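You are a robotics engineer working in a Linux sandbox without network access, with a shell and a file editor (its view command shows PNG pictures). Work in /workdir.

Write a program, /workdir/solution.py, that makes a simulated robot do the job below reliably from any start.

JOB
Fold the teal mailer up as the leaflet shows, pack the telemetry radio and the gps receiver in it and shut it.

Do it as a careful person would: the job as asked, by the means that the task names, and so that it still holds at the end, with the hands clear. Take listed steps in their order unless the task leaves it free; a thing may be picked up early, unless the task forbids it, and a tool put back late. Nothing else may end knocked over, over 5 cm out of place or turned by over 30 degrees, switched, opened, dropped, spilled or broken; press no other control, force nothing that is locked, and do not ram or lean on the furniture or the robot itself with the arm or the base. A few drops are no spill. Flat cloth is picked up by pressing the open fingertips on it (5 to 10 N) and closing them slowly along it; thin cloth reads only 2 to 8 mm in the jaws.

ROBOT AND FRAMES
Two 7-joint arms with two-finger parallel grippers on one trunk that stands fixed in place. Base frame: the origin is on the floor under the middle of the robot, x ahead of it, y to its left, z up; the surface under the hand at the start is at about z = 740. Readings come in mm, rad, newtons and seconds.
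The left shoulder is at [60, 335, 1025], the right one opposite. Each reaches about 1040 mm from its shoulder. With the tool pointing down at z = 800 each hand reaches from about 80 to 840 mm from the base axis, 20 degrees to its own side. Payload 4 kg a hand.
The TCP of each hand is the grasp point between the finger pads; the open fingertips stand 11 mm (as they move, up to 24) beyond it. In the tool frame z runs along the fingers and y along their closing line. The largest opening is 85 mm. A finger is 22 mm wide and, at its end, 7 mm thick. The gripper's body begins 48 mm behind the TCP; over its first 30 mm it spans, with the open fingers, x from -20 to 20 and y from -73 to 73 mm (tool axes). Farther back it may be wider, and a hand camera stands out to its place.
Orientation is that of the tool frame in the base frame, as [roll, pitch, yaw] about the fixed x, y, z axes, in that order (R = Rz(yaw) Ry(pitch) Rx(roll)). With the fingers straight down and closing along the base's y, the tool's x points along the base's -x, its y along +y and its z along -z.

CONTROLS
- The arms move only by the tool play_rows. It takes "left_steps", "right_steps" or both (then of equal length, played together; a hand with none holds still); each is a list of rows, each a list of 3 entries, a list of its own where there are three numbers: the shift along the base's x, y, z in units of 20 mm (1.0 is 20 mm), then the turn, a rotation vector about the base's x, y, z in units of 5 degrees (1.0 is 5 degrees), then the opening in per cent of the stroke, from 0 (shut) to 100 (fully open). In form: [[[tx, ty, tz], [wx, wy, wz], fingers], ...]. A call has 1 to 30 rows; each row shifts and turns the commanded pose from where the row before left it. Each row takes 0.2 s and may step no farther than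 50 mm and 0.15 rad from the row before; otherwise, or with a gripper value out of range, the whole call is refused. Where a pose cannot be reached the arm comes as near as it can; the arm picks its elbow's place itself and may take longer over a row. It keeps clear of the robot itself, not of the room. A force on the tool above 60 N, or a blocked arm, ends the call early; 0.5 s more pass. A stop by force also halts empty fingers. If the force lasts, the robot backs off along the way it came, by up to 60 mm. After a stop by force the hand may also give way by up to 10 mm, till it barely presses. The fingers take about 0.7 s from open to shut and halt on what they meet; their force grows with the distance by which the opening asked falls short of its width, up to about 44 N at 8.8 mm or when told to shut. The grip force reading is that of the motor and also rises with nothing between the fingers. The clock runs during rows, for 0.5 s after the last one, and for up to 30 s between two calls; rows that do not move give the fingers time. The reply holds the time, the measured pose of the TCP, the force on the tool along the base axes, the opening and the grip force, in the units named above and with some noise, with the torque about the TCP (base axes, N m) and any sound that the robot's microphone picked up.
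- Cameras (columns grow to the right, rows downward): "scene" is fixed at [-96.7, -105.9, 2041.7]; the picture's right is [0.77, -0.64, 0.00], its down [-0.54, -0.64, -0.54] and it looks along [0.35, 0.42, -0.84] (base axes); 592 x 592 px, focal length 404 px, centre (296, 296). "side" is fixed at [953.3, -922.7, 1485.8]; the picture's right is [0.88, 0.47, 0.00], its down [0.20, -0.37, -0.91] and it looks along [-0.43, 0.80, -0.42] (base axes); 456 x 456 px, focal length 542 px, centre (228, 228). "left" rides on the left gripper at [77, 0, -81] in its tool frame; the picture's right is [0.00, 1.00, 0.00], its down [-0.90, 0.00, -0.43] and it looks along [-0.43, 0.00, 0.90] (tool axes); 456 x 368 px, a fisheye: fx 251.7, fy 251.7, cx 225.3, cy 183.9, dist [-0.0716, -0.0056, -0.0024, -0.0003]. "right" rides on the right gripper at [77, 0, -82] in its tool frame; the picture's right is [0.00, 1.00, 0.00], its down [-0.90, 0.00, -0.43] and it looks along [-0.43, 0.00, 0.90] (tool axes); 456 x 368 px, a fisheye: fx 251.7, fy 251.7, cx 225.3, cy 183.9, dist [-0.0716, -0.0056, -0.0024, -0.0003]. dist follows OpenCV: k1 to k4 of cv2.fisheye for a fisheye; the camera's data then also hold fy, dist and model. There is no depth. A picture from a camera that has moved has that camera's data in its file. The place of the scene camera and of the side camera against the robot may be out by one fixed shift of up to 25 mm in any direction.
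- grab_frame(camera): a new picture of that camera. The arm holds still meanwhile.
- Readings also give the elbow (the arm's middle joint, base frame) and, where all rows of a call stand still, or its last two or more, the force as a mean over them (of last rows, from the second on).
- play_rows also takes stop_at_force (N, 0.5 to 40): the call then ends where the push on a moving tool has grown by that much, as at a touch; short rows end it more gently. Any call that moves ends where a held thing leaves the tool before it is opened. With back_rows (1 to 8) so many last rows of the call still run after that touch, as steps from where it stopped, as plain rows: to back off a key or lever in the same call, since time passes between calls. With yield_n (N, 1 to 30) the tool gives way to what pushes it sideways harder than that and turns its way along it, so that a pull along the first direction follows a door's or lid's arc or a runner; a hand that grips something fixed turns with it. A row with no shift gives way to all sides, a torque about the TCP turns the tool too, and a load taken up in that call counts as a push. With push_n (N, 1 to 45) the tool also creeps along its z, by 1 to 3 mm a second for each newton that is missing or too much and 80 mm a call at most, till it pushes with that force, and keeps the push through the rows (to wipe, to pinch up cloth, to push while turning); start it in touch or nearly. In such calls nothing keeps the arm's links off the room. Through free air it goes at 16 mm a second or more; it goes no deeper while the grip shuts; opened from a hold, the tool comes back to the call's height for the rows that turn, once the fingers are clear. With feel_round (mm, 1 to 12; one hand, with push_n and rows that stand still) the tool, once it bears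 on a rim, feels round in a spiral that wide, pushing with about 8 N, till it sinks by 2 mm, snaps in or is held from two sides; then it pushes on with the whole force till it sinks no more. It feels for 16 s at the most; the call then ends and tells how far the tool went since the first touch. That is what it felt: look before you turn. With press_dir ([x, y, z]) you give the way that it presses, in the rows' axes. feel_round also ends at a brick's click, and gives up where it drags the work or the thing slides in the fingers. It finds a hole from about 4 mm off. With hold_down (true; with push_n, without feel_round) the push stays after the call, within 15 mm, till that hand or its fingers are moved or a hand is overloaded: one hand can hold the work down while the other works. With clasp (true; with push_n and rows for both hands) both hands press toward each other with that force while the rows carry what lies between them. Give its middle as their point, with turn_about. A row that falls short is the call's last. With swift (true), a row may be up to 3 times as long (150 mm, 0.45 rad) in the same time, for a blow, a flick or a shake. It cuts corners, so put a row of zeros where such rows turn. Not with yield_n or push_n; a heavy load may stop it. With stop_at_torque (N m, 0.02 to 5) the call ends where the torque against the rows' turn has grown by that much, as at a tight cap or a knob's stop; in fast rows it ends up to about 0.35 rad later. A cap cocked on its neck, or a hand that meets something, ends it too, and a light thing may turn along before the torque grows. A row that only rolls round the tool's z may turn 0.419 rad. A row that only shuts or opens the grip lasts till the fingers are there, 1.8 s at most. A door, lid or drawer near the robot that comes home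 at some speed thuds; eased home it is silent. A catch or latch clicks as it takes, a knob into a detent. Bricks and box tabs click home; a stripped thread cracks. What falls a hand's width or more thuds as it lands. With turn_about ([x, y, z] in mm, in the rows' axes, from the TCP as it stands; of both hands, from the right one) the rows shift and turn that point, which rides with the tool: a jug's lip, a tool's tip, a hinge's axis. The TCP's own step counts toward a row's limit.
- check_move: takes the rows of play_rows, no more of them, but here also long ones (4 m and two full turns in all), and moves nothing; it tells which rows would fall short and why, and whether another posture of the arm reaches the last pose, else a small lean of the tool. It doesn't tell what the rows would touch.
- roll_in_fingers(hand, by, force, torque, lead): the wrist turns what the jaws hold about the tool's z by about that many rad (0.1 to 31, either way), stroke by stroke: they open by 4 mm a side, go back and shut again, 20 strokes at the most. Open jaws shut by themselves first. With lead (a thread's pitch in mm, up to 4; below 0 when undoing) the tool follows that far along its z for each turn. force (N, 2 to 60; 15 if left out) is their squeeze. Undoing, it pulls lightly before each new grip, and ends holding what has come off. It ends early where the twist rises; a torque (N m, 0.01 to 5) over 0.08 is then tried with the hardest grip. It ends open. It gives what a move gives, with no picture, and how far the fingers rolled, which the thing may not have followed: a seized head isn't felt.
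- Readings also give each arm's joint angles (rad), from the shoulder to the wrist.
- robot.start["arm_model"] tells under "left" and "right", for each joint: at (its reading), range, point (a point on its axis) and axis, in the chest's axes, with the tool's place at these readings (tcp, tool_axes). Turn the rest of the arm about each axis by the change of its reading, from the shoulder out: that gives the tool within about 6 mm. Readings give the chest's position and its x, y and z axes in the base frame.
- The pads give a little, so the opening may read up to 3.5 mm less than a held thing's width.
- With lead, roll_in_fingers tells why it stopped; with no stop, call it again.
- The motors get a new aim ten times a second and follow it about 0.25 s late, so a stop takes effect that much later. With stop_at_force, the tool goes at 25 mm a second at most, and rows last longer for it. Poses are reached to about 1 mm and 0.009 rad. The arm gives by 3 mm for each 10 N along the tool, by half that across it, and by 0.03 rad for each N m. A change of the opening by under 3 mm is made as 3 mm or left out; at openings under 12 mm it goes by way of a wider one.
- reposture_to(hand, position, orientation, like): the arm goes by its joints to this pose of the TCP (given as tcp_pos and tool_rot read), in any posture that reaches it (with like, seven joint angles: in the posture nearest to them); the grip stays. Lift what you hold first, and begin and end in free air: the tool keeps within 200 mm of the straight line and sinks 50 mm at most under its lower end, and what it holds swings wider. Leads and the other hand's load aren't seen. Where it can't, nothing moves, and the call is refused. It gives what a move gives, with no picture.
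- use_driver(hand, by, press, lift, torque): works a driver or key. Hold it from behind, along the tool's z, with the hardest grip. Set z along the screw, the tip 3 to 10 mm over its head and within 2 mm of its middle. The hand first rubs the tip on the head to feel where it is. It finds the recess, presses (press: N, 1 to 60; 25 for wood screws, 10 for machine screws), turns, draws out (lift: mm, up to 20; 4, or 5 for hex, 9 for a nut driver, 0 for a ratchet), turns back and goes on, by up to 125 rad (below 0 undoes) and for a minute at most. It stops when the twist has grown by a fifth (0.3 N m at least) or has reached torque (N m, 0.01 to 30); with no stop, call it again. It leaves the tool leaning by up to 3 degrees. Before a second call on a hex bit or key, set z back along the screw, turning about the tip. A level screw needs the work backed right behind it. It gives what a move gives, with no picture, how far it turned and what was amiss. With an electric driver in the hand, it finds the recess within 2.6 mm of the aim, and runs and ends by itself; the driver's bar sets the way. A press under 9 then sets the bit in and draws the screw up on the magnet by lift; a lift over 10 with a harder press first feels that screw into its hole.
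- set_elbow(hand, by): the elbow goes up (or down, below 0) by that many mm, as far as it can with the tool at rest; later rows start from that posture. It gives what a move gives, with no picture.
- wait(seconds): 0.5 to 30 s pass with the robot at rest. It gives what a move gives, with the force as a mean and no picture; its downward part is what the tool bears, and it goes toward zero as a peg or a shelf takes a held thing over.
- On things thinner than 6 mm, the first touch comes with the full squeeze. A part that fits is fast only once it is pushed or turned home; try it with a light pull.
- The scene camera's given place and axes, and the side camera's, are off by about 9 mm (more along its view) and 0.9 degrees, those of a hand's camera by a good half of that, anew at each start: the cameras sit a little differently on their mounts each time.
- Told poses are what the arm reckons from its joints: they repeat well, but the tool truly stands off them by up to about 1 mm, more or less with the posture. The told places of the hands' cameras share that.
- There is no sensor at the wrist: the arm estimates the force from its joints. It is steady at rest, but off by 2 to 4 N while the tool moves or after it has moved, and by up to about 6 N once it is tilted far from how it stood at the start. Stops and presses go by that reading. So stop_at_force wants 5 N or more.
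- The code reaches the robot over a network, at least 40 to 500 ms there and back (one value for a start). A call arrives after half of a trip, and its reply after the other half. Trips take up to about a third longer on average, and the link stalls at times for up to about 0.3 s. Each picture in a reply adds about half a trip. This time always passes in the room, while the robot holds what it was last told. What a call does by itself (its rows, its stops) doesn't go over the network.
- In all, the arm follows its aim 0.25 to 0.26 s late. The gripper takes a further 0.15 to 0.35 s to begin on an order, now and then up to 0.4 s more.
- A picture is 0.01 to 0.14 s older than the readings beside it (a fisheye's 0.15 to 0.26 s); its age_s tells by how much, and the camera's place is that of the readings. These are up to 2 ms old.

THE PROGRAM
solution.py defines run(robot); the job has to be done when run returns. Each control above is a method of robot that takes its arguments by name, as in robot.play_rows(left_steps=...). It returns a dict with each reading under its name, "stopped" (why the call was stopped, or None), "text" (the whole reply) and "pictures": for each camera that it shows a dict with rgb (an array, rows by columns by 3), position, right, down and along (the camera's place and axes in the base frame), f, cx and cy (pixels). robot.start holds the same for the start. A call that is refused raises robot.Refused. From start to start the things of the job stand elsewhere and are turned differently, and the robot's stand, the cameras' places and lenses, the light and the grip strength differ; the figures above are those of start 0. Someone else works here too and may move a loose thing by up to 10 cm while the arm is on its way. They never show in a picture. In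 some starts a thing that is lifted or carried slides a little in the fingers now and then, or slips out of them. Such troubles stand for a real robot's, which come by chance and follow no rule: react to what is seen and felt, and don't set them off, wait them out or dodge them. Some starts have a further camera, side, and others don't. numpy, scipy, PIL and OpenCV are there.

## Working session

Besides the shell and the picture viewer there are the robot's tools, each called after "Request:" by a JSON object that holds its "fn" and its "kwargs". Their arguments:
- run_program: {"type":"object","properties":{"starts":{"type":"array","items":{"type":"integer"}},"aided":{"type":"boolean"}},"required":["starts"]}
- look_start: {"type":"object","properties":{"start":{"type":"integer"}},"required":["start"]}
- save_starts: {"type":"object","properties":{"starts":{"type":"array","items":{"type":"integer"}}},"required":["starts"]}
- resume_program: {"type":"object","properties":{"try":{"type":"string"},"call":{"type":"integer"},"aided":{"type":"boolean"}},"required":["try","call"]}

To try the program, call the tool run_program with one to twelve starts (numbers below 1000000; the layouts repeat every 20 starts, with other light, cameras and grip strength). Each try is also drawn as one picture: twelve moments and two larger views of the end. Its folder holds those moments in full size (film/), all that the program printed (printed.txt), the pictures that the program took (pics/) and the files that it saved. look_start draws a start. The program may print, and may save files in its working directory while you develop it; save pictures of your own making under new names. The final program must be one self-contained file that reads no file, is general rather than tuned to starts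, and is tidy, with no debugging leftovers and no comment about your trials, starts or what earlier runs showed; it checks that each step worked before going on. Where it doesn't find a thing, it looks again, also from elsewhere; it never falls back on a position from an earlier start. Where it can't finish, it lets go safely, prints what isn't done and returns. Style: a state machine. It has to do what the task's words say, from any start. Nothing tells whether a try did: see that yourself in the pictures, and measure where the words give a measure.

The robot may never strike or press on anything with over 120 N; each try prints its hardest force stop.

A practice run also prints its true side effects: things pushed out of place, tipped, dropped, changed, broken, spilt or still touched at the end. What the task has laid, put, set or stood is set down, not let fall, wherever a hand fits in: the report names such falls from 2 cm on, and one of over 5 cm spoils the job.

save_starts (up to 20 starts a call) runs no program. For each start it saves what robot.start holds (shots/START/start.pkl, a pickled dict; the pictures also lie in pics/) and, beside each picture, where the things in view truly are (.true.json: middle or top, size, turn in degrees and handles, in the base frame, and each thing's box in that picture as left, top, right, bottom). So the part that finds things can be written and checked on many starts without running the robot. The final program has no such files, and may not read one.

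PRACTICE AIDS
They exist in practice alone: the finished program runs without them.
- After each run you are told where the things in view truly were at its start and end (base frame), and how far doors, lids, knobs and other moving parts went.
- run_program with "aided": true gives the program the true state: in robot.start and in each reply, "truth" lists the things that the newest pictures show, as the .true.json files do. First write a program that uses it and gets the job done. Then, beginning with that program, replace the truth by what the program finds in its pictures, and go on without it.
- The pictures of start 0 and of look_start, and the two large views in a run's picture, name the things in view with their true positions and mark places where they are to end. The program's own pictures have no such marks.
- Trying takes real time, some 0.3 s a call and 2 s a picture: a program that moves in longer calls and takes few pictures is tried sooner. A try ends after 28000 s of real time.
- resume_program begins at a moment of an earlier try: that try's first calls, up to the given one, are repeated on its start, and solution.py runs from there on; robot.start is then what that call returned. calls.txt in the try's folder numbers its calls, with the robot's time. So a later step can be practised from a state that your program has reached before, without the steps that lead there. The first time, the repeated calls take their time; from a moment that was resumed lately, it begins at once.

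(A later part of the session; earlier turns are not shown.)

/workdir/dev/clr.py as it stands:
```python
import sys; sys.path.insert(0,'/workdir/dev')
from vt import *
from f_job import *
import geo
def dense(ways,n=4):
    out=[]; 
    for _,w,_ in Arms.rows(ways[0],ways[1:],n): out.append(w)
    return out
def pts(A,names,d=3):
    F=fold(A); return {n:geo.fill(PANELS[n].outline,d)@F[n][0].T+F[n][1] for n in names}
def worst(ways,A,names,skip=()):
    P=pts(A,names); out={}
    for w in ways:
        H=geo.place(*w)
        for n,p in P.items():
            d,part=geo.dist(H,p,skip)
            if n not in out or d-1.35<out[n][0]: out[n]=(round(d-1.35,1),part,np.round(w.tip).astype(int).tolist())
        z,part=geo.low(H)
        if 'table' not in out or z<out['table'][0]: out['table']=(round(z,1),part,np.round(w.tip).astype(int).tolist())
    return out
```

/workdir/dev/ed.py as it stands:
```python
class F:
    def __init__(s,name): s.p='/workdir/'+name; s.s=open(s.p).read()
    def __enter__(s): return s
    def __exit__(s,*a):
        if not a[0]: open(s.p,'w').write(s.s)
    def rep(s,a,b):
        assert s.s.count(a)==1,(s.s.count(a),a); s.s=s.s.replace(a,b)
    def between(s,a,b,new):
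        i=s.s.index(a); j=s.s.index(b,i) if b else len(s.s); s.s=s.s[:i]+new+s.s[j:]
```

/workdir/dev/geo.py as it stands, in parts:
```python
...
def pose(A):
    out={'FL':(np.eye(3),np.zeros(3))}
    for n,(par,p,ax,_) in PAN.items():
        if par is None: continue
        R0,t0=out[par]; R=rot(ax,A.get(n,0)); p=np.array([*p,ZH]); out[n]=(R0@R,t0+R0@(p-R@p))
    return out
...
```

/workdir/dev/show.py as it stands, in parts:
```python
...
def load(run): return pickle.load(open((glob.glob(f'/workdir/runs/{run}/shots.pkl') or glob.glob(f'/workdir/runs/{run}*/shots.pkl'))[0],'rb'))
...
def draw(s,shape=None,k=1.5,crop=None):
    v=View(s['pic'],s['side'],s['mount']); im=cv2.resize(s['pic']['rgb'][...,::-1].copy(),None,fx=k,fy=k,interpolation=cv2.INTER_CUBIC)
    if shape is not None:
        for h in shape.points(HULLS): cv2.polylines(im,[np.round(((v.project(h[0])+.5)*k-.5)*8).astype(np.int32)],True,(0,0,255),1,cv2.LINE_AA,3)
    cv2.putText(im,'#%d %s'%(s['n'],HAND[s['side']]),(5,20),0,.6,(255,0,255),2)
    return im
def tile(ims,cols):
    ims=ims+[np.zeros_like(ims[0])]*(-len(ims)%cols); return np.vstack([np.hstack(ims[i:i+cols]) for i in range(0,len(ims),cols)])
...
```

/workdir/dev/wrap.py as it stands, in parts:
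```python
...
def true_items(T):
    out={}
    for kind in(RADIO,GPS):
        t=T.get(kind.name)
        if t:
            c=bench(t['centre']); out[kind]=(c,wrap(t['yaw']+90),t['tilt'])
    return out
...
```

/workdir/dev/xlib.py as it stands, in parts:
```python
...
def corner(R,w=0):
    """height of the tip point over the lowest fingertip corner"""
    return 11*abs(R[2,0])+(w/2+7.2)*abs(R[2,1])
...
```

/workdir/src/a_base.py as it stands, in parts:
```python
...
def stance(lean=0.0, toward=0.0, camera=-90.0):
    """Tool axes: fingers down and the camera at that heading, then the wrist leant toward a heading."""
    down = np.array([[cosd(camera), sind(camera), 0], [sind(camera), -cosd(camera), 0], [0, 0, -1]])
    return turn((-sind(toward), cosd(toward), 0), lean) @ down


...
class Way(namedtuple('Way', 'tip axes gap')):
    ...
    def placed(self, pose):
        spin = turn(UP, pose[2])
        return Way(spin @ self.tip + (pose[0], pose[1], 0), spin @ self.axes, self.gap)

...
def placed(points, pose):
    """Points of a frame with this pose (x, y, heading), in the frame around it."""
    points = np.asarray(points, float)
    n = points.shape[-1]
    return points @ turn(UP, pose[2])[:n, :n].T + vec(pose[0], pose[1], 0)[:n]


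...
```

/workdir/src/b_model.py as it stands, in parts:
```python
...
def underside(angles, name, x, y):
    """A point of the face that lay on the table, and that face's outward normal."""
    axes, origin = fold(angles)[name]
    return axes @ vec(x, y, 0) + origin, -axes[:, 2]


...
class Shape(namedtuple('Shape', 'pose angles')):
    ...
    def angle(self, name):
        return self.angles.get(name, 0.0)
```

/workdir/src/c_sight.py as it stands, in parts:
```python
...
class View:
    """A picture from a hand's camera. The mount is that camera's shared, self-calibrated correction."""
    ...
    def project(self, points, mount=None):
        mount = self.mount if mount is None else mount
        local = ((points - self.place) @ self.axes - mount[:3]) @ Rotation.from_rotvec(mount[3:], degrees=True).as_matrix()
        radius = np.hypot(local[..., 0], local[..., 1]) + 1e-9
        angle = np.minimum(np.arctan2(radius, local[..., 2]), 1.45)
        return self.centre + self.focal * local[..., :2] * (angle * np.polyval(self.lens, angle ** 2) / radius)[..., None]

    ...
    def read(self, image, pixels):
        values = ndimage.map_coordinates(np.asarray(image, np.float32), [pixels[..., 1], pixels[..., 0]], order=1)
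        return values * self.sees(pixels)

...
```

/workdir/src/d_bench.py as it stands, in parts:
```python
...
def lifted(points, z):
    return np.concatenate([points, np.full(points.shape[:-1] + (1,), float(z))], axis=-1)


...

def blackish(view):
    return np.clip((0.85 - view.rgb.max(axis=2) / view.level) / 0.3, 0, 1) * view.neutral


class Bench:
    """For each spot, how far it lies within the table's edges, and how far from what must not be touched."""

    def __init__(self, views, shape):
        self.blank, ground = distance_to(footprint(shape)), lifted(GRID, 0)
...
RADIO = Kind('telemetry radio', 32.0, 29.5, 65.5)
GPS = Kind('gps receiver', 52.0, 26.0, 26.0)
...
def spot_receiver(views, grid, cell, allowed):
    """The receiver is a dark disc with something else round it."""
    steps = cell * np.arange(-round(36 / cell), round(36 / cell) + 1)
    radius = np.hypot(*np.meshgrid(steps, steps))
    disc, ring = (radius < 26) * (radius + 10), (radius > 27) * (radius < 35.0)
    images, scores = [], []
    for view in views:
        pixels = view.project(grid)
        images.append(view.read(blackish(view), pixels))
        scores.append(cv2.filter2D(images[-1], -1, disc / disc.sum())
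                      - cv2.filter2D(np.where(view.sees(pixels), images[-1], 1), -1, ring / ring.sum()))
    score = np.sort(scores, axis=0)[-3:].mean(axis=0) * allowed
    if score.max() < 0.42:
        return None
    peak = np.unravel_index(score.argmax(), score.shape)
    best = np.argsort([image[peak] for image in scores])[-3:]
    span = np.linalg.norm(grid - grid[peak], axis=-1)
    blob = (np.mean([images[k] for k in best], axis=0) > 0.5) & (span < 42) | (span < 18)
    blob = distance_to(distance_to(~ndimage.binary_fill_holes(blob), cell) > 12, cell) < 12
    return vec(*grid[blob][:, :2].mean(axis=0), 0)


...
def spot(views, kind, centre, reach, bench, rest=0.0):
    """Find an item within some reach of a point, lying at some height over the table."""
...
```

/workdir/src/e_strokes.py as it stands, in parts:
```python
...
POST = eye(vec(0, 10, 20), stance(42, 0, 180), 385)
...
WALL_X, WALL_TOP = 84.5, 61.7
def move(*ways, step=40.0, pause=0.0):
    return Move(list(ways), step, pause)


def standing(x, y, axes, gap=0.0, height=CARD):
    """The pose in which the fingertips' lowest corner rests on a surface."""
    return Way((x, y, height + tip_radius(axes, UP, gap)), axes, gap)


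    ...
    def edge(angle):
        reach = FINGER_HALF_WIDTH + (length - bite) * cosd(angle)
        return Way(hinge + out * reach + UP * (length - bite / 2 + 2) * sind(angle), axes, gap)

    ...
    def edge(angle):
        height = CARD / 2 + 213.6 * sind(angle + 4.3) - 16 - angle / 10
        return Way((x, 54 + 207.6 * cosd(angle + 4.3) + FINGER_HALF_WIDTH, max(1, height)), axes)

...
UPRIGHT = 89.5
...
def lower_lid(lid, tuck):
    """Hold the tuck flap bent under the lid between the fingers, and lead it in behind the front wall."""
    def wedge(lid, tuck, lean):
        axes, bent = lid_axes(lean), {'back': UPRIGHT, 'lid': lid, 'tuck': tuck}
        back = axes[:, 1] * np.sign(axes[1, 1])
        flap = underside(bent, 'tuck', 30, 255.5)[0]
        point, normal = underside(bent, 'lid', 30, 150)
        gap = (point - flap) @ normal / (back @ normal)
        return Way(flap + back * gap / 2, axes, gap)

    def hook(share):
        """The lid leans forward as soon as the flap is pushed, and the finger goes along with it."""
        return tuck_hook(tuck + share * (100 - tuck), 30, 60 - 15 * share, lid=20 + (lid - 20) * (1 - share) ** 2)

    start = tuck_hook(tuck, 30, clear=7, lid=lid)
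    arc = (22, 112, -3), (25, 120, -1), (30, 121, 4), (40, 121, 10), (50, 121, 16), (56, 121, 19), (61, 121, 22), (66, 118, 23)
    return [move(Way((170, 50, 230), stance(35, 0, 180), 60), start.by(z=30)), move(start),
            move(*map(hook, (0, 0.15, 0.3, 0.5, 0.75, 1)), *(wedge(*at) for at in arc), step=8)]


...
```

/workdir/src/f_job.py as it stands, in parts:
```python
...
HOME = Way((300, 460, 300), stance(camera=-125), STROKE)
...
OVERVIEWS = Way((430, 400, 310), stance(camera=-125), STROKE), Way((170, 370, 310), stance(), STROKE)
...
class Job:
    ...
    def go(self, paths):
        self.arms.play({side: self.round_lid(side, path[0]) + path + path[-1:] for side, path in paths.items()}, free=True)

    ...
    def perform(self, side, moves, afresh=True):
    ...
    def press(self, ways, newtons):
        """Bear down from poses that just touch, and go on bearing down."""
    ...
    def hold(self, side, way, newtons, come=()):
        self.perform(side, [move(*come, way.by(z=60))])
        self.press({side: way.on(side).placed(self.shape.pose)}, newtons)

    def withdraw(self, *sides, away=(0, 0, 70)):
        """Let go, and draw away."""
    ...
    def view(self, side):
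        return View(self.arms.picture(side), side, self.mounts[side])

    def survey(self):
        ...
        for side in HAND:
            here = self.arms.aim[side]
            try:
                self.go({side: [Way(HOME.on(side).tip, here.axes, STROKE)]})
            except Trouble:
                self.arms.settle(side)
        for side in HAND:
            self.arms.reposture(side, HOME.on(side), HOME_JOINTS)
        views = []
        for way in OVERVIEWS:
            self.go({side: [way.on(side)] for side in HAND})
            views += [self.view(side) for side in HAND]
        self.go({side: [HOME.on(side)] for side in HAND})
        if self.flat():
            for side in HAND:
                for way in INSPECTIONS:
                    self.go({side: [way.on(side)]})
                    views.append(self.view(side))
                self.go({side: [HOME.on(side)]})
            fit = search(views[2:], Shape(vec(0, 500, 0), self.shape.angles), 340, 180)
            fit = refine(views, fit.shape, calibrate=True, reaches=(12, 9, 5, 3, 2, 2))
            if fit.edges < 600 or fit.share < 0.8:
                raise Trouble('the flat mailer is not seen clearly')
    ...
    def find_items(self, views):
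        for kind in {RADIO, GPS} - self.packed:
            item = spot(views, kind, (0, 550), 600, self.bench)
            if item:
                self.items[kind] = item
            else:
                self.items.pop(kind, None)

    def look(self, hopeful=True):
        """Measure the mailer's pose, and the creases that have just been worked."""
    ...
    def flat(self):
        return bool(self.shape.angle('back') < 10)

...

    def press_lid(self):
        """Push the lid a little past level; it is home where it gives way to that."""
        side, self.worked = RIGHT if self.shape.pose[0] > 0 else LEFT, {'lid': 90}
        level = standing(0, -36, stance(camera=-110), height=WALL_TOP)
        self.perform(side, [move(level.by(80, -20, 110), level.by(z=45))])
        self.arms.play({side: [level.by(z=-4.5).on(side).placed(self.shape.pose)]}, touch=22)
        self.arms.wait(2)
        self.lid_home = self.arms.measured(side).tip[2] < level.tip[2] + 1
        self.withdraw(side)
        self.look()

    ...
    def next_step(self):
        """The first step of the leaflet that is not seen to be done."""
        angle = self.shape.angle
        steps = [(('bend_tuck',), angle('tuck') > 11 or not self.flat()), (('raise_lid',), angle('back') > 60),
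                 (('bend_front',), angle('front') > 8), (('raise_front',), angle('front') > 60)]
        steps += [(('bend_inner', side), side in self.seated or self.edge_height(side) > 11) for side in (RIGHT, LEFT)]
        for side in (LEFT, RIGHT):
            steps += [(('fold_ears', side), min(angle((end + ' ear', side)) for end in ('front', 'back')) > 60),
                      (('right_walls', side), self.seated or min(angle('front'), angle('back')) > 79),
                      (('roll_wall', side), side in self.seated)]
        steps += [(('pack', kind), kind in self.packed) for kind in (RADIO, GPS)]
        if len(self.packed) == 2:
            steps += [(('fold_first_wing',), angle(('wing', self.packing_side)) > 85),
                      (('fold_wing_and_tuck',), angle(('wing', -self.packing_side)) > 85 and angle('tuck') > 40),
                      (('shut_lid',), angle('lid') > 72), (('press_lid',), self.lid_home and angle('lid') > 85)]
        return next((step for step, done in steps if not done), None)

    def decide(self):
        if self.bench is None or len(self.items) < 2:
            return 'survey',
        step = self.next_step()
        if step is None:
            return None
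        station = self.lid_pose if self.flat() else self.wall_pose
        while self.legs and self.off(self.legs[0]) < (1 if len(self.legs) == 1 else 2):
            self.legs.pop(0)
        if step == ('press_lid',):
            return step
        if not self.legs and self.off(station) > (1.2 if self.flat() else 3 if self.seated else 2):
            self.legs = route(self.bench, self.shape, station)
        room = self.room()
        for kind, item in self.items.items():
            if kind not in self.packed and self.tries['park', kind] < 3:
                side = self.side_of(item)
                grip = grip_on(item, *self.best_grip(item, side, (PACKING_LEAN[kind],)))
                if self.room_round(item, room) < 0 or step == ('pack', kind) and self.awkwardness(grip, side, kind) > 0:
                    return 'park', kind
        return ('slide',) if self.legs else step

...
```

```bash
cd /workdir; python3 - <<'E'
import sys; sys.path.insert(0,'dev')
from ed import F
with F('src/e_strokes.py') as f:
    f.rep('''    arc = (22, 112, -3), (25, 120, -1), (30, 121, 4), (40, 121, 10), (50, 121, 16), (56, 121, 19), (61, 121, 22), (66, 118, 23)
''','''    arc = ((22, 112, -3), (25, 120, -1), (30, 121, 4), (40, 121, 10), (50, 121, 16), (56, 121, 19), (61, 121, 22),
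           (66, 118, 23))
''')
    f.s+='''

def lift_lid(lid, tuck):
    """Get a finger under a tuck flap that has come down outside the front wall, and overbend the lid backward."""
    axes = stance(45, -90)

    def under(angle, clear=0.0):
        end = underside({'back': UPRIGHT, 'lid': angle, 'tuck': tuck - 5}, 'tuck', 30, 270)[0]
        return Way(end + axes[:, 2] * 20 + axes[:, 0] * (FINGER_HALF_WIDTH + clear), axes)

    start, last = under(lid, 12), under(15, 12)
    return [move(Way((160, -130, 190), axes), start.by(0, -45, 35)), move(start),
            move(*map(under, np.linspace(lid, -32, 9)), step=12, pause=4),
            move(under(-15), under(0), last, last.by(0, -40, 0), step=20), move(Way((180, -60, 200), stance(20, -50)))]
'''
with F('src/f_job.py') as f:
    f.rep('''    def press_lid(self):''','''    def reopen_lid(self):
        side, self.worked = RIGHT if self.shape.pose[0] > 0 else LEFT, {'lid': 5, 'tuck': 45}
        self.hold(-side, standing(80, -32, stance(40), height=WALL_TOP), 26, come=[Way((190, -32, 130), stance(40))])
        self.perform(side, lift_lid(self.shape.angle('lid'), self.shape.angle('tuck')))
        self.withdraw(-side, away=(60, 0, 50))
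        self.look()

    def press_lid(self):''')
    f.between('''        if len(self.packed) == 2:
''','''        return next((step''','''        if len(self.packed) == 2 and angle('lid') < 25:
            steps += [(('fold_first_wing',), angle(('wing', self.packing_side)) > 85),
                      (('fold_wing_and_tuck',), angle(('wing', -self.packing_side)) > 85 and angle('tuck') > 33),
                      (('shut_lid',), False)]
        steps += [(('reopen_lid',), angle('lid') + angle('tuck') > 150), (('press_lid',), self.lid_home and angle('lid') > 85)]
''')
    f.rep("if step == ('press_lid',):","if step[0] in ('reopen_lid', 'press_lid'):")
    f.between('''        views = []
        for way in OVERVIEWS:''','''        if self.flat():
            for side in HAND:''','''        views, ahead = [], 45 * ((self.tries['survey',] - 1) % 3)
        for way in OVERVIEWS + (HOME,):
            self.go({side: [way.by(y=ahead).on(side)] for side in HAND})
            views += [self.view(side) for side in HAND]
''')
    f.rep('''            if item:
                self.items[kind] = item
            else:
                self.items.pop(kind, None)
''','''            if item:
                self.items[kind] = item
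''')
E
cat > /tmp/t1.py <<'E'
import sys; sys.path.insert(0,'/workdir/dev')
from show import *
import clr
A={'back':89.5,'front':89.5,'lid':53,'tuck':50,('wing',1):103,('wing',-1):101}
for s in (1,-1): A.update({(n,s):89.5 for n in ('outer','top','inner','front ear','back ear')})
ms=lift_lid(53,50)
print([np.round(w.tip).tolist() for m in ms for w in m.ways])
print(clr.worst(clr.dense([POST]+ms[0].ways+ms[1].ways),A,['lid','tuck','front',('wing',1),('outer',1)]))
h=standing(80,-32,stance(40),height=WALL_TOP)
print(clr.worst(clr.dense([POST,Way((190,-32,130),stance(40)),h.by(z=60),h]),A,['lid','tuck','front',('wing',1),('top',1)]))
S=load('044_start2'); V=[View(s['pic'],s['side'],s['mount']) for s in S if 294<s['n']<304]
st=pickle.loads(pickle.load(open('/workdir/runs/044_start2/states.pkl','rb'))[293])['job']
for v in V: print(v.side,spot([v],GPS,(0,550),600,st['bench']))
print(spot([v for v in V if v.side==1],GPS,(0,550),600,st['bench']))
E
python3 /tmp/t1.py
```

```text
[[160.0, -130.0, 190.0], [30.0, -128.0, 123.0], [30.0, -83.0, 88.0], [30.0, -74.0, 97.0], [30.0, -61.0, 120.0], [30.0, -44.0, 142.0], [30.0, -23.0, 159.0], [30.0, 1.0, 173.0], [30.0, 26.0, 181.0], [30.0, 53.0, 185.0], [30.0, 80.0, 184.0], [30.0, 107.0, 178.0], [30.0, 64.0, 185.0], [30.0, 26.0, 181.0], [30.0, -18.0, 159.0], [30.0, -58.0, 159.0], [180.0, -60.0, 200.0]]
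{'lid': (53.1, 'pad+', [30, -83, 88]), 'tuck': (7.2, 'pad+', [30, -83, 88]), 'front': (38.6, 'pad+', [30, -83, 88]), ('wing', 1): (50.6, 'pad-', [30, -83, 88]), ('outer', 1): (63.5, 'pad-', [30, -83, 88]), 'table': (87.3, 'cam', [30, -83, 88])}
{'lid': (-2.9, 'pad+', [80, -32, 118]), 'tuck': (1.1, 'pad+', [80, -32, 118]), 'front': (10.3, 'pad-', [80, -32, 66]), ('wing', 1): (-2.6, 'pad+', [80, -32, 114]), ('top', 1): (-0.0, 'pad-', [80, -32, 66]), 'table': (67.4, 'back-', [80, -32, 66])}
1 Item(kind=Kind(name='gps receiver', width=52.0, back=26.0, front=26.0), pose=array([213., 805.,   0.]))
-1 None
1 Item(kind=Kind(name='gps receiver', width=52.0, back=26.0, front=26.0), pose=array([212.7, 805. ,   0. ]))
-1 Item(kind=Kind(name='gps receiver', width=52.0, back=26.0, front=26.0), pose=array([ 37.6, 615.6,   0. ]))
Item(kind=Kind(name='gps receiver', width=52.0, back=26.0, front=26.0), pose=array([213. , 805.6,   0. ]))
```

```bash
cd /workdir; cat > /tmp/t2.py <<'E'
import sys; sys.path.insert(0,'/workdir/dev')
from show import *
ims=[]
for r in ('044_start4','044_start12'):
    S=load(r)
    for s in S:
        if s['state'][0]=='pack' and s['way'].tip[2]<100 and len(ims)<6: ims.append(draw(s,None,1.0)); print(r,s['n'],s['state'],s['way'].tip.round())
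cv2.imwrite('v/a.png',tile(ims,3))
E
python3 /tmp/t2.py
```

```text
044_start4 299 ('pack', Kind(name='telemetry radio', width=32.0, back=29.5, front=65.5)) [-341.  705.   72.]
044_start4 312 ('pack', Kind(name='gps receiver', width=52.0, back=26.0, front=26.0)) [308. 712.  72.]
044_start4 335 ('pack', Kind(name='gps receiver', width=52.0, back=26.0, front=26.0)) [288. 643.  72.]
044_start12 273 ('pack', Kind(name='telemetry radio', width=32.0, back=29.5, front=65.5)) [-309.  560.   72.]
044_start12 287 ('pack', Kind(name='gps receiver', width=52.0, back=26.0, front=26.0)) [218. 682.  71.]
```

View /workdir/v/a.png

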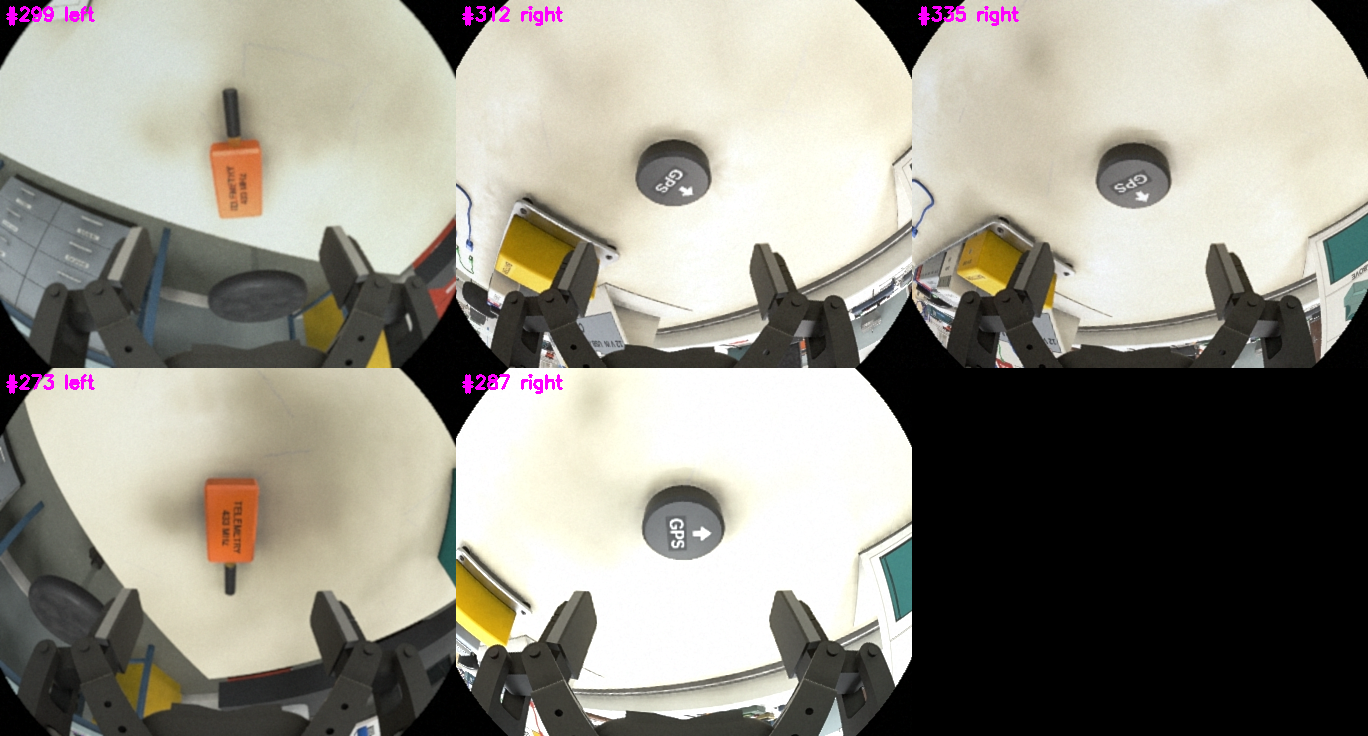

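```bash
cd /workdir; python3 - <<'E'
import sys; sys.path.insert(0,'dev')
from ed import F
with F('src/d_bench.py') as f:
    f.rep('''def blackish(view):
    return np.clip((0.85 - view.rgb.max(axis=2) / view.level) / 0.3, 0, 1) * view.neutral
''','''def blackish(view):
    """Dark grey pixels, less those of the fingers, which rise from the picture's lower edge."""
    dark = np.clip((0.85 - view.rgb.max(axis=2) / view.level) / 0.3, 0, 1) * view.neutral
    lower = dark[int(0.56 * len(dark)):]
    labels = ndimage.label(lower > 0.3)[0]
    lower[np.isin(labels, labels[-1])& (labels > 0)] = 0
    return dark
'''.replace(')& (',') & ('))
with F('src/f_job.py') as f:
    f.rep('''        self.hold(-side, standing(80, -32, stance(40), height=WALL_TOP), 26, come=[Way((190, -32, 130), stance(40))])
''','''        corner = standing(83, -32, stance(40), height=WALL_TOP)
        self.perform(-side, [move(corner.by(100, 0, 70), corner.by(20, 0, 22))])
        self.press({-side: corner.on(-side).placed(self.shape.pose)}, 26)
''')
E
cat > dev/evali.py <<'E'
"""re-spot the items in saved hover views and surveys"""
import sys; sys.path.insert(0,'/workdir/dev')
from show import *
for d in sorted(sum([glob.glob(f'/workdir/runs/{a}*') for a in sys.argv[1:]],[])):
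    try: S=load(os.path.basename(d)); st=pickle.load(open(d+'/states.pkl','rb')); B=pickle.loads(st[min(st)])['job']['bench']
    except Exception as e: print(d,e); continue
    out=[]
    def err(it,k,T):
        T=true_items(T)
        if it is None: return 'NONE'
        c=placed((18.0*(k==RADIO),0),it.pose); return '%d'%np.linalg.norm(c-T[k][0][:2])
    for s in S:
        if s['state'][0] in('pack','park') and s['way'].tip[2]<100:
            k=s['state'][1]; v=View(s['pic'],s['side'],s['mount']); T=true_items(s['T'])
            out.append(k.name[0]+err(spot([v],k,T[k][0],140,B),k,s['T']))
            if k==RADIO and np.linalg.norm(T[GPS][0][:2]-T[RADIO][0][:2])>200 and spot([v],GPS,T[k][0],140,B): out.append('FALSE')
    groups=[list(g) for key,g in itertools.groupby(S,key=lambda s:s['state']) if key==('survey',)]
    for g in groups:
        g=g[:12]; V=[View(s['pic'],s['side'],S[-1]['mount'] if S[-1]['side']==s['side'] else S[-2]['mount']) for s in g]
        out.append('| %d:'%len(g)+' '.join(k.name[0]+err(spot(V,k,(0,550),600,B),k,g[-1]['T']) for k in(RADIO,GPS)))
    print(os.path.basename(d),*out)
E
python3 dev/evali.py 040 044; ./dv "verbose=('shut_lid','reopen_lid'),split={'reopen_lid':2},resume=[('044_start11',374)],hook=lambda J:setattr(J,'state',('reopen_lid',)) or setattr(J.px,'verbose',True)"
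```

```text
040_start0 t1 g1 t2 t2 t1 g1 | 10:t0 g0
040_start1 t2 g1 | 10:t1 g0
040_start3 t2 t3 t2 t1 g0 | 10:t1 g1
040_start6 t1 | 10:t0 g0
040_start7 t1 t1 t1 g2 g0 | 10:t0 gNONE | 4:t1 g0
040_start8 g1 t1 t2 g1 | 10:t0 g1
044_start10 g0 t2 g0 | 10:t1 g1
044_start11 t2 t2 g2 | 10:t1 g1
044_start12 g1 t1 g1 | 10:t1 g1
044_start13 t1 g0 t1 g2 | 10:t0 g1
044_start2 t0 t2 | 10:t0 g9 | 12:t0 g2
044_start3 t3 t2 t3 g1 | 10:t1 g1
044_start4 g2 t1 g2 g2 | 10:t1 g1 | 4:t4 g1
044_start5 g1 t3 g0 | 10:t3 g0
044_start6 t1 t2 t1 g1 | 10:t1 g0
044_start9 t1 g2 | 10:t2 g0
```

Request:
{"fn": "resume_program", "kwargs": {"try": "044_start11", "call": 374, "aided": true}}

```text
start 11: the program ran to its end; ended at 986 s after 65 calls; force stops 0; side effects: none; picture: runs/047_start11/film.png
truly, at the start (base frame, mm): teal mailer middle [532.0, -214.0, 741.0], turned -34.0 degrees; telemetry radio middle [455.0, 177.0, 748.0], turned 117.0 degrees; teal mailer inside top [534.0, -211.0, 743.0], turned -34.0 degrees; gps receiver middle [597.0, -456.0, 748.0], turned -39.0 degrees; teal mailer left lid wing middle [542.0, -21.0, 741.0], turned to 0.0 degrees (shut 90.0, open 0.0); teal mailer left back ear middle [487.0, -85.0, 741.0], turned to 0.0 degrees (shut 90.0, open 0.0); teal mailer left inner wall middle [380.0, -112.0, 741.0], turned to 0.0 degrees (shut 90.0, open 0.0); teal mailer left wall top middle [406.0, -130.0, 741.0], turned to 0.0 degrees (shut 90.0, open 0.0); teal mailer left outer wall middle [434.0, -148.0, 741.0], turned to -0.0 degrees (shut 90.0, open 0.0); teal mailer lid middle [624.0, -77.0, 741.0], turned to -0.0 degrees (shut 90.0, open 0.0); teal mailer tuck flap middle [667.0, -12.0, 741.0], turned to -0.0 degrees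 (shut 90.0, open 0.0); teal mailer back wall middle [578.0, -145.0, 741.0], turned to -0.0 degrees (shut 90.0, open 0.0); teal mailer front wall middle [486.0, -283.0, 741.0], turned to 0.0 degrees (shut 90.0, open 0.0); teal mailer right front ear middle [576.0, -343.0, 741.0], turned to -0.0 degrees (shut 90.0, open 0.0); teal mailer left front ear middle [396.0, -222.0, 741.0], turned to -0.0 degrees (shut 90.0, open 0.0); teal mailer right lid wing middle [706.0, -131.0, 741.0], turned to 0.0 degrees (shut 90.0, open 0.0)
truly, at the end (base frame, mm): teal mailer middle [516.0, 1.0, 741.0], turned -96.0 degrees; telemetry radio middle [521.0, 31.0, 751.0], turned 30.0 degrees; gps receiver middle [523.0, -24.0, 751.0], turned -19.0 degrees; teal mailer left lid wing middle [522.0, 74.0, 817.0], turned to 100.8 degrees (shut 90.0, open 0.0); teal mailer right lid wing middle [507.0, -70.0, 818.0], turned to 103.2 degrees (shut 90.0, open 0.0); teal mailer left wall top middle [525.0, 86.0, 801.0], turned to 88.1 degrees (shut 90.0, open 0.0); teal mailer right wall top middle [507.0, -83.0, 800.0], turned to 90.8 degrees (shut 90.0, open 0.0); teal mailer right outer wall middle [507.0, -87.0, 771.0], turned to 89.5 degrees (shut 90.0, open 0.0); teal mailer left outer wall middle [525.0, 89.0, 771.0], turned to 89.5 degrees (shut 90.0, open 0.0); teal mailer right back ear middle [537.0, -86.0, 769.0], turned to 89.7 degrees (shut 90.0, open 0.0); teal mailer left back ear middle [554.0, 83.0, 769.0], turned to 89.5 degrees (shut 90.0, open 0.0); teal mailer left inner wall middle [524.0, 82.0, 772.0], turned to 91.2 degrees (shut 90.0, open 0.0); teal mailer tuck flap middle [463.0, 7.0, 862.0], turned to 48.9 degrees (shut 90.0, open 0.0); teal mailer left front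 ear middle [495.0, 89.0, 769.0], turned to 89.5 degrees (shut 90.0, open 0.0); teal mailer right front ear middle [477.0, -80.0, 769.0], turned to 89.7 degrees (shut 90.0, open 0.0); teal mailer lid middle [528.0, 0.0, 834.0], turned to 50.2 degrees (shut 90.0, open 0.0)
truly, parts that move: teal mailer left lid wing turns from 90 (shut) to 0 (open) degrees: 0 at the start, 0 to 172 on the way, 100.8 at the end; teal mailer left back ear turns from 90 (shut) to 0 (open) degrees: 0 at the start, -18.6 to 163.6 on the way, 89.5 at the end; teal mailer left inner wall turns from 90 (shut) to 0 (open) degrees: 0 at the start, 0 to 131.6 on the way, 91.2 at the end; teal mailer left wall top turns from 90 (shut) to 0 (open) degrees: 0 at the start, 0 to 92.2 on the way, 88.1 at the end; teal mailer left outer wall turns from 90 (shut) to 0 (open) degrees: -0 at the start, -0.1 to 91.2 on the way, 89.5 at the end; teal mailer lid turns from 90 (shut) to 0 (open) degrees: -0 at the start, -0.2 to 86.1 on the way, 50.2 at the end; teal mailer tuck flap turns from 90 (shut) to 0 (open) degrees: -0 at the start, -0 to 88 on the way, 48.9 at the end; teal mailer back wall turns from 90 (shut) to 0 (open) degrees: -0 at the start, -0.1 to 144.6 on the way, 90.7 at the end
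reopen lid: a pose is out of reach
reopen lid: a pose is out of reach
reopen lid: a pose is out of reach
reopen lid: a pose is out of reach
reopen lid: a pose is out of reach
Not done: "reopen lid" keeps failing, so the mailer is left unfinished.
```

```bash
cd /workdir; ./ll 1 110
```

```text
resumed 374 ('shut_lid',)
    #375 r(103,-32,89) F(0,1,1) w0.0 LW=100 LBE=89 LI=91 LT=88 LO=89 LID=50 T=48 B=91 F=90 RFE=89 LFE=89 RW=10
    #380 r(82,-32,63) F(0,-3,26) w0.0 l(-162,-123,188) F(-1,2,1) w0.0  |0,1,0 left hand out of reach, approach
  TROUBLE Trouble('a pose is out of reach')
    #381 r(122,-33,117) F(-2,1,0) w0.0  |1,1,0
    #382 r(122,-32,220) F(-1,0,1) w0.0  |0,1,0
    #383 l(-162,-163,241) F(0,2,0) w0.0  |1,1,0
    #384 l(-163,-163,241) F(0,2,0) w0.0  |1,1,0
    #385 r(192,25,231) F(-2,0,0) w85.0 l(-192,25,232) F(2,0,0) w85.0  |0,1,0
  look pose(-1.4,515.1,-5.8) err(-0.4,-0.7,0.0) LID=51/50? T=48/48 cpu0.5
#387 865s reopen lid 
    #388 r(103,-33,89) F(0,1,2) w0.0  |1,1,0
    #393 r(82,-32,62) F(2,-4,27) w0.0 l(-164,-121,186) F(-1,0,0) w0.0  |0,1,0 left hand out of reach, approach
  TROUBLE Trouble('a pose is out of reach')
    #394 r(122,-32,117) F(-2,0,0) w0.0  |1,1,0
    #395 r(121,-32,220) F(-1,0,0) w0.0  |0,1,0
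    #396 l(-164,-160,242) F(-2,2,-1) w0.0  |1,1,0
    #397 l(-164,-160,241) F(-2,2,-1) w0.0  |1,1,0
    #398 r(193,25,231) F(-2,-1,1) w85.0 l(-193,25,231) F(2,1,1) w85.0  |0,1,0
  look pose(-1.2,515.4,-5.9) err(-0.4,-0.5,-0.0) LID=51/50? T=47/48 cpu0.5
#400 894s reopen lid 
    #401 r(104,-32,89) F(-1,-1,0) w0.0  |0,0,0
    #406 r(82,-31,62) F(3,-4,29) w0.0 l(-164,-120,187) F(-1,2,0) w0.0  |0,1,0 left hand out of reach, approach
  TROUBLE Trouble('a pose is out of reach')
    #407 r(121,-31,117) F(-1,1,0) w0.0  |0,0,0
    #408 r(121,-31,220) F(-1,0,1) w0.0  |0,1,0
    #409 l(-164,-159,242) F(0,2,0) w0.0  |0,0,0
    #410 l(-164,-159,241) F(0,2,0) w0.0  |0,0,0
    #411 r(192,25,231) F(-2,0,0) w85.0 l(-193,25,231) F(1,1,0) w85.0  |0,0,0
  look pose(-1.6,515.5,-5.9) err(-0.4,-0.3,-0.0) LID=51/50? T=48/48 cpu0.4
#413 925s reopen lid 
    #414 r(103,-32,88) F(0,0,1) w0.0  |0,0,0
    #419 r(82,-32,62) F(1,-3,28) w0.0 l(-163,-119,187) F(-1,2,-1) w0.0  |0,1,0 left hand out of reach, approac
  TROUBLE Trouble('a pose is out of reach')
    #420 r(123,-32,118) F(-2,0,0) w0.0  |0,0,0
    #421 r(122,-32,220) F(-2,0,0) w0.0  |0,0,0
    #422 l(-163,-158,241) F(0,1,0) w0.0  |0,0,0
    #423 l(-164,-158,241) F(0,1,0) w0.0  |0,0,0
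    #424 r(192,25,231) F(-2,1,0) w85.0 l(-192,25,231) F(1,1,1) w85.0  |0,0,0
  look pose(-1.6,515.4,-5.8) err(-0.3,-0.4,0.0) LID=51/50? T=48/48 cpu0.5
#426 954s reopen lid 
    #427 r(103,-32,89) F(-1,0,1) w0.0  |0,1,0
    #432 r(82,-32,62) F(2,-4,27) w0.0 l(-164,-120,186) F(-1,2,0) w0.0  |0,1,0 left hand out of reach, approach
  TROUBLE Trouble('a pose is out of reach')
    #433 r(123,-33,117) F(0,2,0) w0.0  |0,1,0
    #434 r(122,-32,221) F(-2,1,0) w0.0  |0,1,0
    #435 l(-165,-158,242) F(-1,2,1) w0.0  |0,1,0
    #436 l(-165,-158,241) F(-1,2,0) w0.0  |0,1,0
    #437 r(192,26,230) F(-2,0,2) w84.8 l(-192,25,231) F(2,2,0) w85.0  |0,1,0
  look pose(-1.8,515.7,-5.8) err(-0.5,-0.3,-0.1) LID=51/50? T=47/48 cpu0.4
#439 985s reopen lid 
final 985s B=90 F=90 LBE=89 LFE=89 LI=91 LID=50 LO=89 LT=88 LW=100 RBE=89 RFE=89 RI=88 RO=89 RT=90 RW=103 T=48
```

```bash
cd /workdir; cat > /tmp/t3.py <<'E'
import sys; sys.path.insert(0,'/workdir/dev')
from show import *
import d_bench
ims=[]
def old(view): return np.clip((0.85 - view.rgb.max(axis=2) / view.level) / 0.3, 0, 1) * view.neutral
for r in ('040_start7','044_start2'):
    S=load(r); T=true_items(S[9]['T']); c=T[GPS][0]; print(c)
    V=[View(s['pic'],s['side'],S[-1]['mount'] if S[-1]['side']==s['side'] else S[-2]['mount']) for s in S[:10]]
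    row=[];row2=[]
    for v in V:
        p=v.project(vec(*c[:2],8)); 
        g=lifted(np.stack(np.meshgrid(c[0]+np.arange(-60,60,1.),c[1]+np.arange(-60,60,1.)),-1),7.5); px=v.project(g)
        row.append(np.stack([v.read(v.rgb[...,k],px) for k in (2,1,0)],-1)); row2.append(np.stack([v.read(old(v),px),v.read(blackish(v),px),v.read(blackish(v),px)],-1)*255)
    ims+= [np.hstack(row),np.hstack(row2)]
cv2.imwrite('v/a.png',np.vstack(ims).astype(np.uint8))
E
python3 /tmp/t3.py
```

```text
[412. 495.   8.]
[212. 807.   8.]
```

View /workdir/v/a.png

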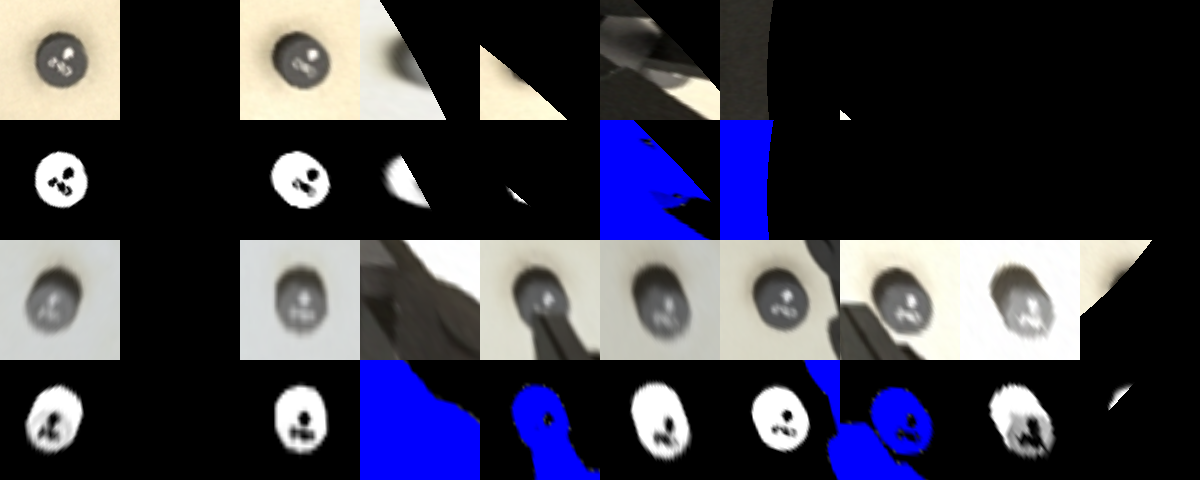

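```bash
cd /workdir; python3 - <<'E'
import sys; sys.path.insert(0,'dev')
from ed import F
with F('src/d_bench.py') as f:
    f.rep("np.sort(scores, axis=0)[-3:].mean(axis=0)","np.sort(scores, axis=0)[-2:].mean(axis=0)")
    f.rep("for image in scores])[-3:]","for image in scores])[-2:]")
with F('src/e_strokes.py') as f:
    f.rep("move(Way((160, -130, 190), axes), start.by(0, -45, 35)), move(start),","move(Way((150, -120, 160), stance(15, -70)), start.by(0, -30, 10)), move(start),")
    f.rep("move(Way((180, -60, 200), stance(20, -50)))]","move(Way((180, -60, 190), stance(15, -50)))]")
E
ls runs | tr '\n' ' '; echo; cat dev/dry2.py | head -60
```

```text
002_start0 003_start5 004_start5 005_start5 006_start5 007_start5 008_start5 009_start5 010_start5 011_start5 012_start25 012_start45 012_start5 012_start9 013_start5 014_start5 015_start5 016_start5 017_start5 018_start5 019_start5 020_start5 021_start5 022_start5 023_start5 024_start5 025_start5 026_start5 027_start5 028_start0 028_start1 028_start2 028_start3 028_start4 028_start5 028_start6 028_start7 028_start8 028_start9 029_start5 030_start12 030_start18 031_start5 032_start5 033_start5 034_start0 034_start2 034_start4 034_start9 035_start4 036_start2 036_start4 036_start5 036_start9 037_start9 038_start2 039_start9 040_start0 040_start1 040_start3 040_start6 040_start7 040_start8 041_start6 042_start3 043_start3 044_start10 044_start11 044_start12 044_start13 044_start2 044_start3 044_start4 044_start5 044_start6 044_start9 045_start13 046_start13 047_start11 
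"""dry run: reach and clearance of free moves. usage: dry2.py start [x y heading of wall station]"""
import sys; sys.path.insert(0,'/workdir/dev')
from vt import *
import f_job; from f_job import *
import geo
G={'front':'F','back':'B','lid':'LID','tuck':'T'}
for s,S in((1,'R'),(-1,'L')): G.update({(a,s):S+b for a,b in(('front ear','FE'),('back ear','BE'),('outer','O'),('top','T'),('inner','I'),('wing','W'))})
ST=pickle.load(open('/workdir/shots/5/start.pkl','rb'))
class DA(Arms):
    def __init__(s):
        s.state=ST; s.heard=''; s.arm={k:geo.Arm(ST,HAND[k]) for k in HAND}; s.q={k:np.array(HOME_JOINTS) for k in HAND}; s.aim={k:HOME.on(k) for k in HAND}; s.log=[]; s.rows_n=0; s.calls=0
    def measured(s,k): return s.aim[k]
    def settle(s,k): pass
    def wait(s,t): s.rows_n+=5*t; s.calls+=1
    def width(s,k): return s.aim[k].gap+9
    def force(s,k): return vec(0,0,0)
    def play(s,paths,step=40.,free=False,carrying=False,touch=None):
        pl={k:s.rows(s.aim[k],p,step) for k,p in paths.items()}; s.heard+='click'; n=max(map(len,pl.values())); s.rows_n+=n; s.calls+=1
        for i in range(n):
            for k,p in pl.items():
                w=s.aim[k]=p[min(i,len(p)-1)][1]; a=s.arm[k]; s.q[k],e=a.ik(BENCH_AXES@w.tcp+BENCH_ORIGIN,BENCH_AXES@w.axes,s.q[k]); m=np.minimum(s.q[k]-a.rng[:,0],a.rng[:,1]-s.q[k])
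                s.log.append((k,dict(s.aim),step,e,m,s.calls))
        return True
class DJ(Job):
    def __init__(s,st):
        s.arms=DA(); a=s.arms; Arms.__init__,old=(lambda *a:None),Arms.__init__; Job.__init__(s,None); s.arms=a; s.st=st
    def survey(s):
        V,M,d=survey(s.st); s.shape=refine(V,Shape(true_pose(d['truth'],{}),{}),calibrate=True).shape; s.bench=Bench(V,s.shape); s.find_items(V); s.bench.mark_clutter(s.items.values())
        s.lid_side,s.lid_pose=lid_station(s.bench); s.wall_pose=wall_station(s.bench)
        if len(sys.argv)>2: s.wall_pose=vec(*map(float,sys.argv[2:5]))
        print('start',s.shape.pose,'lid',s.lid_side,s.lid_pose,'wall',s.wall_pose,[i.pose for i in s.items.values()])
    def view(s,k): return None
    def press_lid(s): Job.press_lid(s); s.lid_home=True
    def look(s,hopeful=True): [s.perform(k,[move(FRONT)]) for k in HAND if {('wing',k),('back ear',k)}&set(s.worked)]; s.rest(*HAND); s.views=[]; s.shape=s.shape.bent(s.worked); s.worked={}
    def press(s,ways,N): s.arms.play({k:[w.by(z=22),w.by(z=1)] for k,w in ways.items()},step=39)
    def decide(s):
        r=Job.decide(s); s.report(); s.before=s.shape; return r
    def report(s):
        out={}; b=getattr(s,'before',s.shape); sts=[(sh,np.vstack([p[p[:,2]>4] for p in geo.panel_pts({G[k]:v for k,v in sh.angles.items()}).values()]+[[[0,0,-500]]])) for sh in(b,s.shape)]
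        def note(key,v,t):
            if key not in out or v<out[key][0]: out[key]=(v,t)
        for k,aim,step,e,m,c in s.arms.log:
            w=aim[k].placed(inverse(b.pose)); t='%s(%d,%d,%d)'%(HAND[k][0],*w.tip)
            if e>1e-3: note((k,'UNREACH j%d'%(m.argmin()+1)),-e*300,t)
            elif m.min()<.08: note((k,'j%d'%(m.argmin()+1)),m.min(),t)
            if FAST: continue
            H=geo.place(*w); o=aim[-k].placed(inverse(b.pose))
            if np.linalg.norm(o.tip-w.tip)<330:
                d=geo.hh(H,geo.place(*o))
                if d[0]<12: note((k,'HAND'),d[0],t+d[1]+'/'+d[2])
            if step>=25:
                d=max(geo.dist(geo.place(*aim[k].placed(inverse(sh.pose))),P) for sh,P in sts)
                if d[0]<5.5: note((k,'card '+d[1][:-1]),d[0]-1.35,t)
        if out or s.state[0] in('park',): print(' ',s.state[0],*[getattr(a,'name',a) for a in s.state[1:]],*['| %s %.1f %s'%(k[1],*v) for k,v in out.items()],*([s.items[s.state[1]].pose] if s.state[0]=='park' else []))
        s.arms.log=[]
import os; FAST=os.environ.get('FAST')
f_job.spot0=spot
def fake(views,kind,*a): return spot(views,kind,*a) if len(views)>2 else J.items[kind]
f_job.spot=fake
J=DJ(int(sys.argv[1])); J.run(); print('slides',J.tries['slide',],'time',J.arms.rows_n*.2+J.arms.calls*.8,'calls',J.arms.calls)
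```

```bash
cd /workdir; grep -n "def survey" -A14 dev/vt.py; python3 dev/evali.py 040 044; ./dv "verbose=('shut_lid','reopen_lid'),split={'reopen_lid':2},resume=[('044_start11',374)],hook=lambda J:setattr(J,'state',('reopen_lid',)) or setattr(J.px,'verbose',True) or J.tries.update({('reopen_lid',):3})"
```

```text
24:def survey(s):
25-    d=pickle.load(open(sorted(glob.glob(f'/workdir/runs/*_start{s}/survey.pkl'))[-1],'rb')); M={k:np.zeros(6) for k in HAND}
26-    return [View(v['pic'],v['side'],M[v['side']]) for v in d['views']],M,d
27-
28-def fix_truth(last,T):
29-    """true angles, with the back wall's (often not listed) worked out from the lid's and the tuck flap's pivots"""
30-    A=true_angles(T); L=true_angles(last); p=true_pose(last,A) if A else None
31-    if p is not None and 'back' not in L:
32-        for nm,key in(('teal mailer tuck flap','tuck'),('teal mailer lid','lid')):
33-            if nm in last and (key=='lid' or 'lid' in L):
34-                q=placed(bench(last[nm]['pivot']),inverse(p)); F=fold({'lid':A.get('lid',0)}); R,t=F[PANELS[key].parent]; m=R@vec(*PANELS[key].hinge,1.35)+t
35-                A['back']=heading((q[1]-54,q[2]-1.6))-heading((m[1]-54,m[2]-1.35)); L['back']=A['back']; break
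36-    return p,A,set(L)
040_start0 t1 g1 t2 t2 t1 g1 | 10:t0 g0
040_start1 t2 g1 | 10:t1 g1
040_start3 t2 t3 t2 t1 g0 | 10:t1 g0
040_start6 t1 | 10:t0 g0
040_start7 t1 t1 t1 g2 g0 | 10:t0 g0 | 4:t1 g0
040_start8 g1 t1 t2 g1 | 10:t0 g1
044_start10 g0 t2 g0 | 10:t1 g1
044_start11 t2 t2 g2 | 10:t1 g0
044_start12 g1 t1 g1 | 10:t1 g1
044_start13 t1 g0 t1 g2 | 10:t0 g1
044_start2 t0 t2 | 10:t0 g12 | 12:t0 g2
044_start3 t3 t2 t3 g1 | 10:t1 g1
044_start4 g2 t1 g2 g2 | 10:t1 g0 | 4:t4 g1
044_start5 g1 t3 g0 | 10:t3 g0
044_start6 t1 t2 t1 g1 | 10:t1 g0
044_start9 t1 g2 | 10:t2 g0
```

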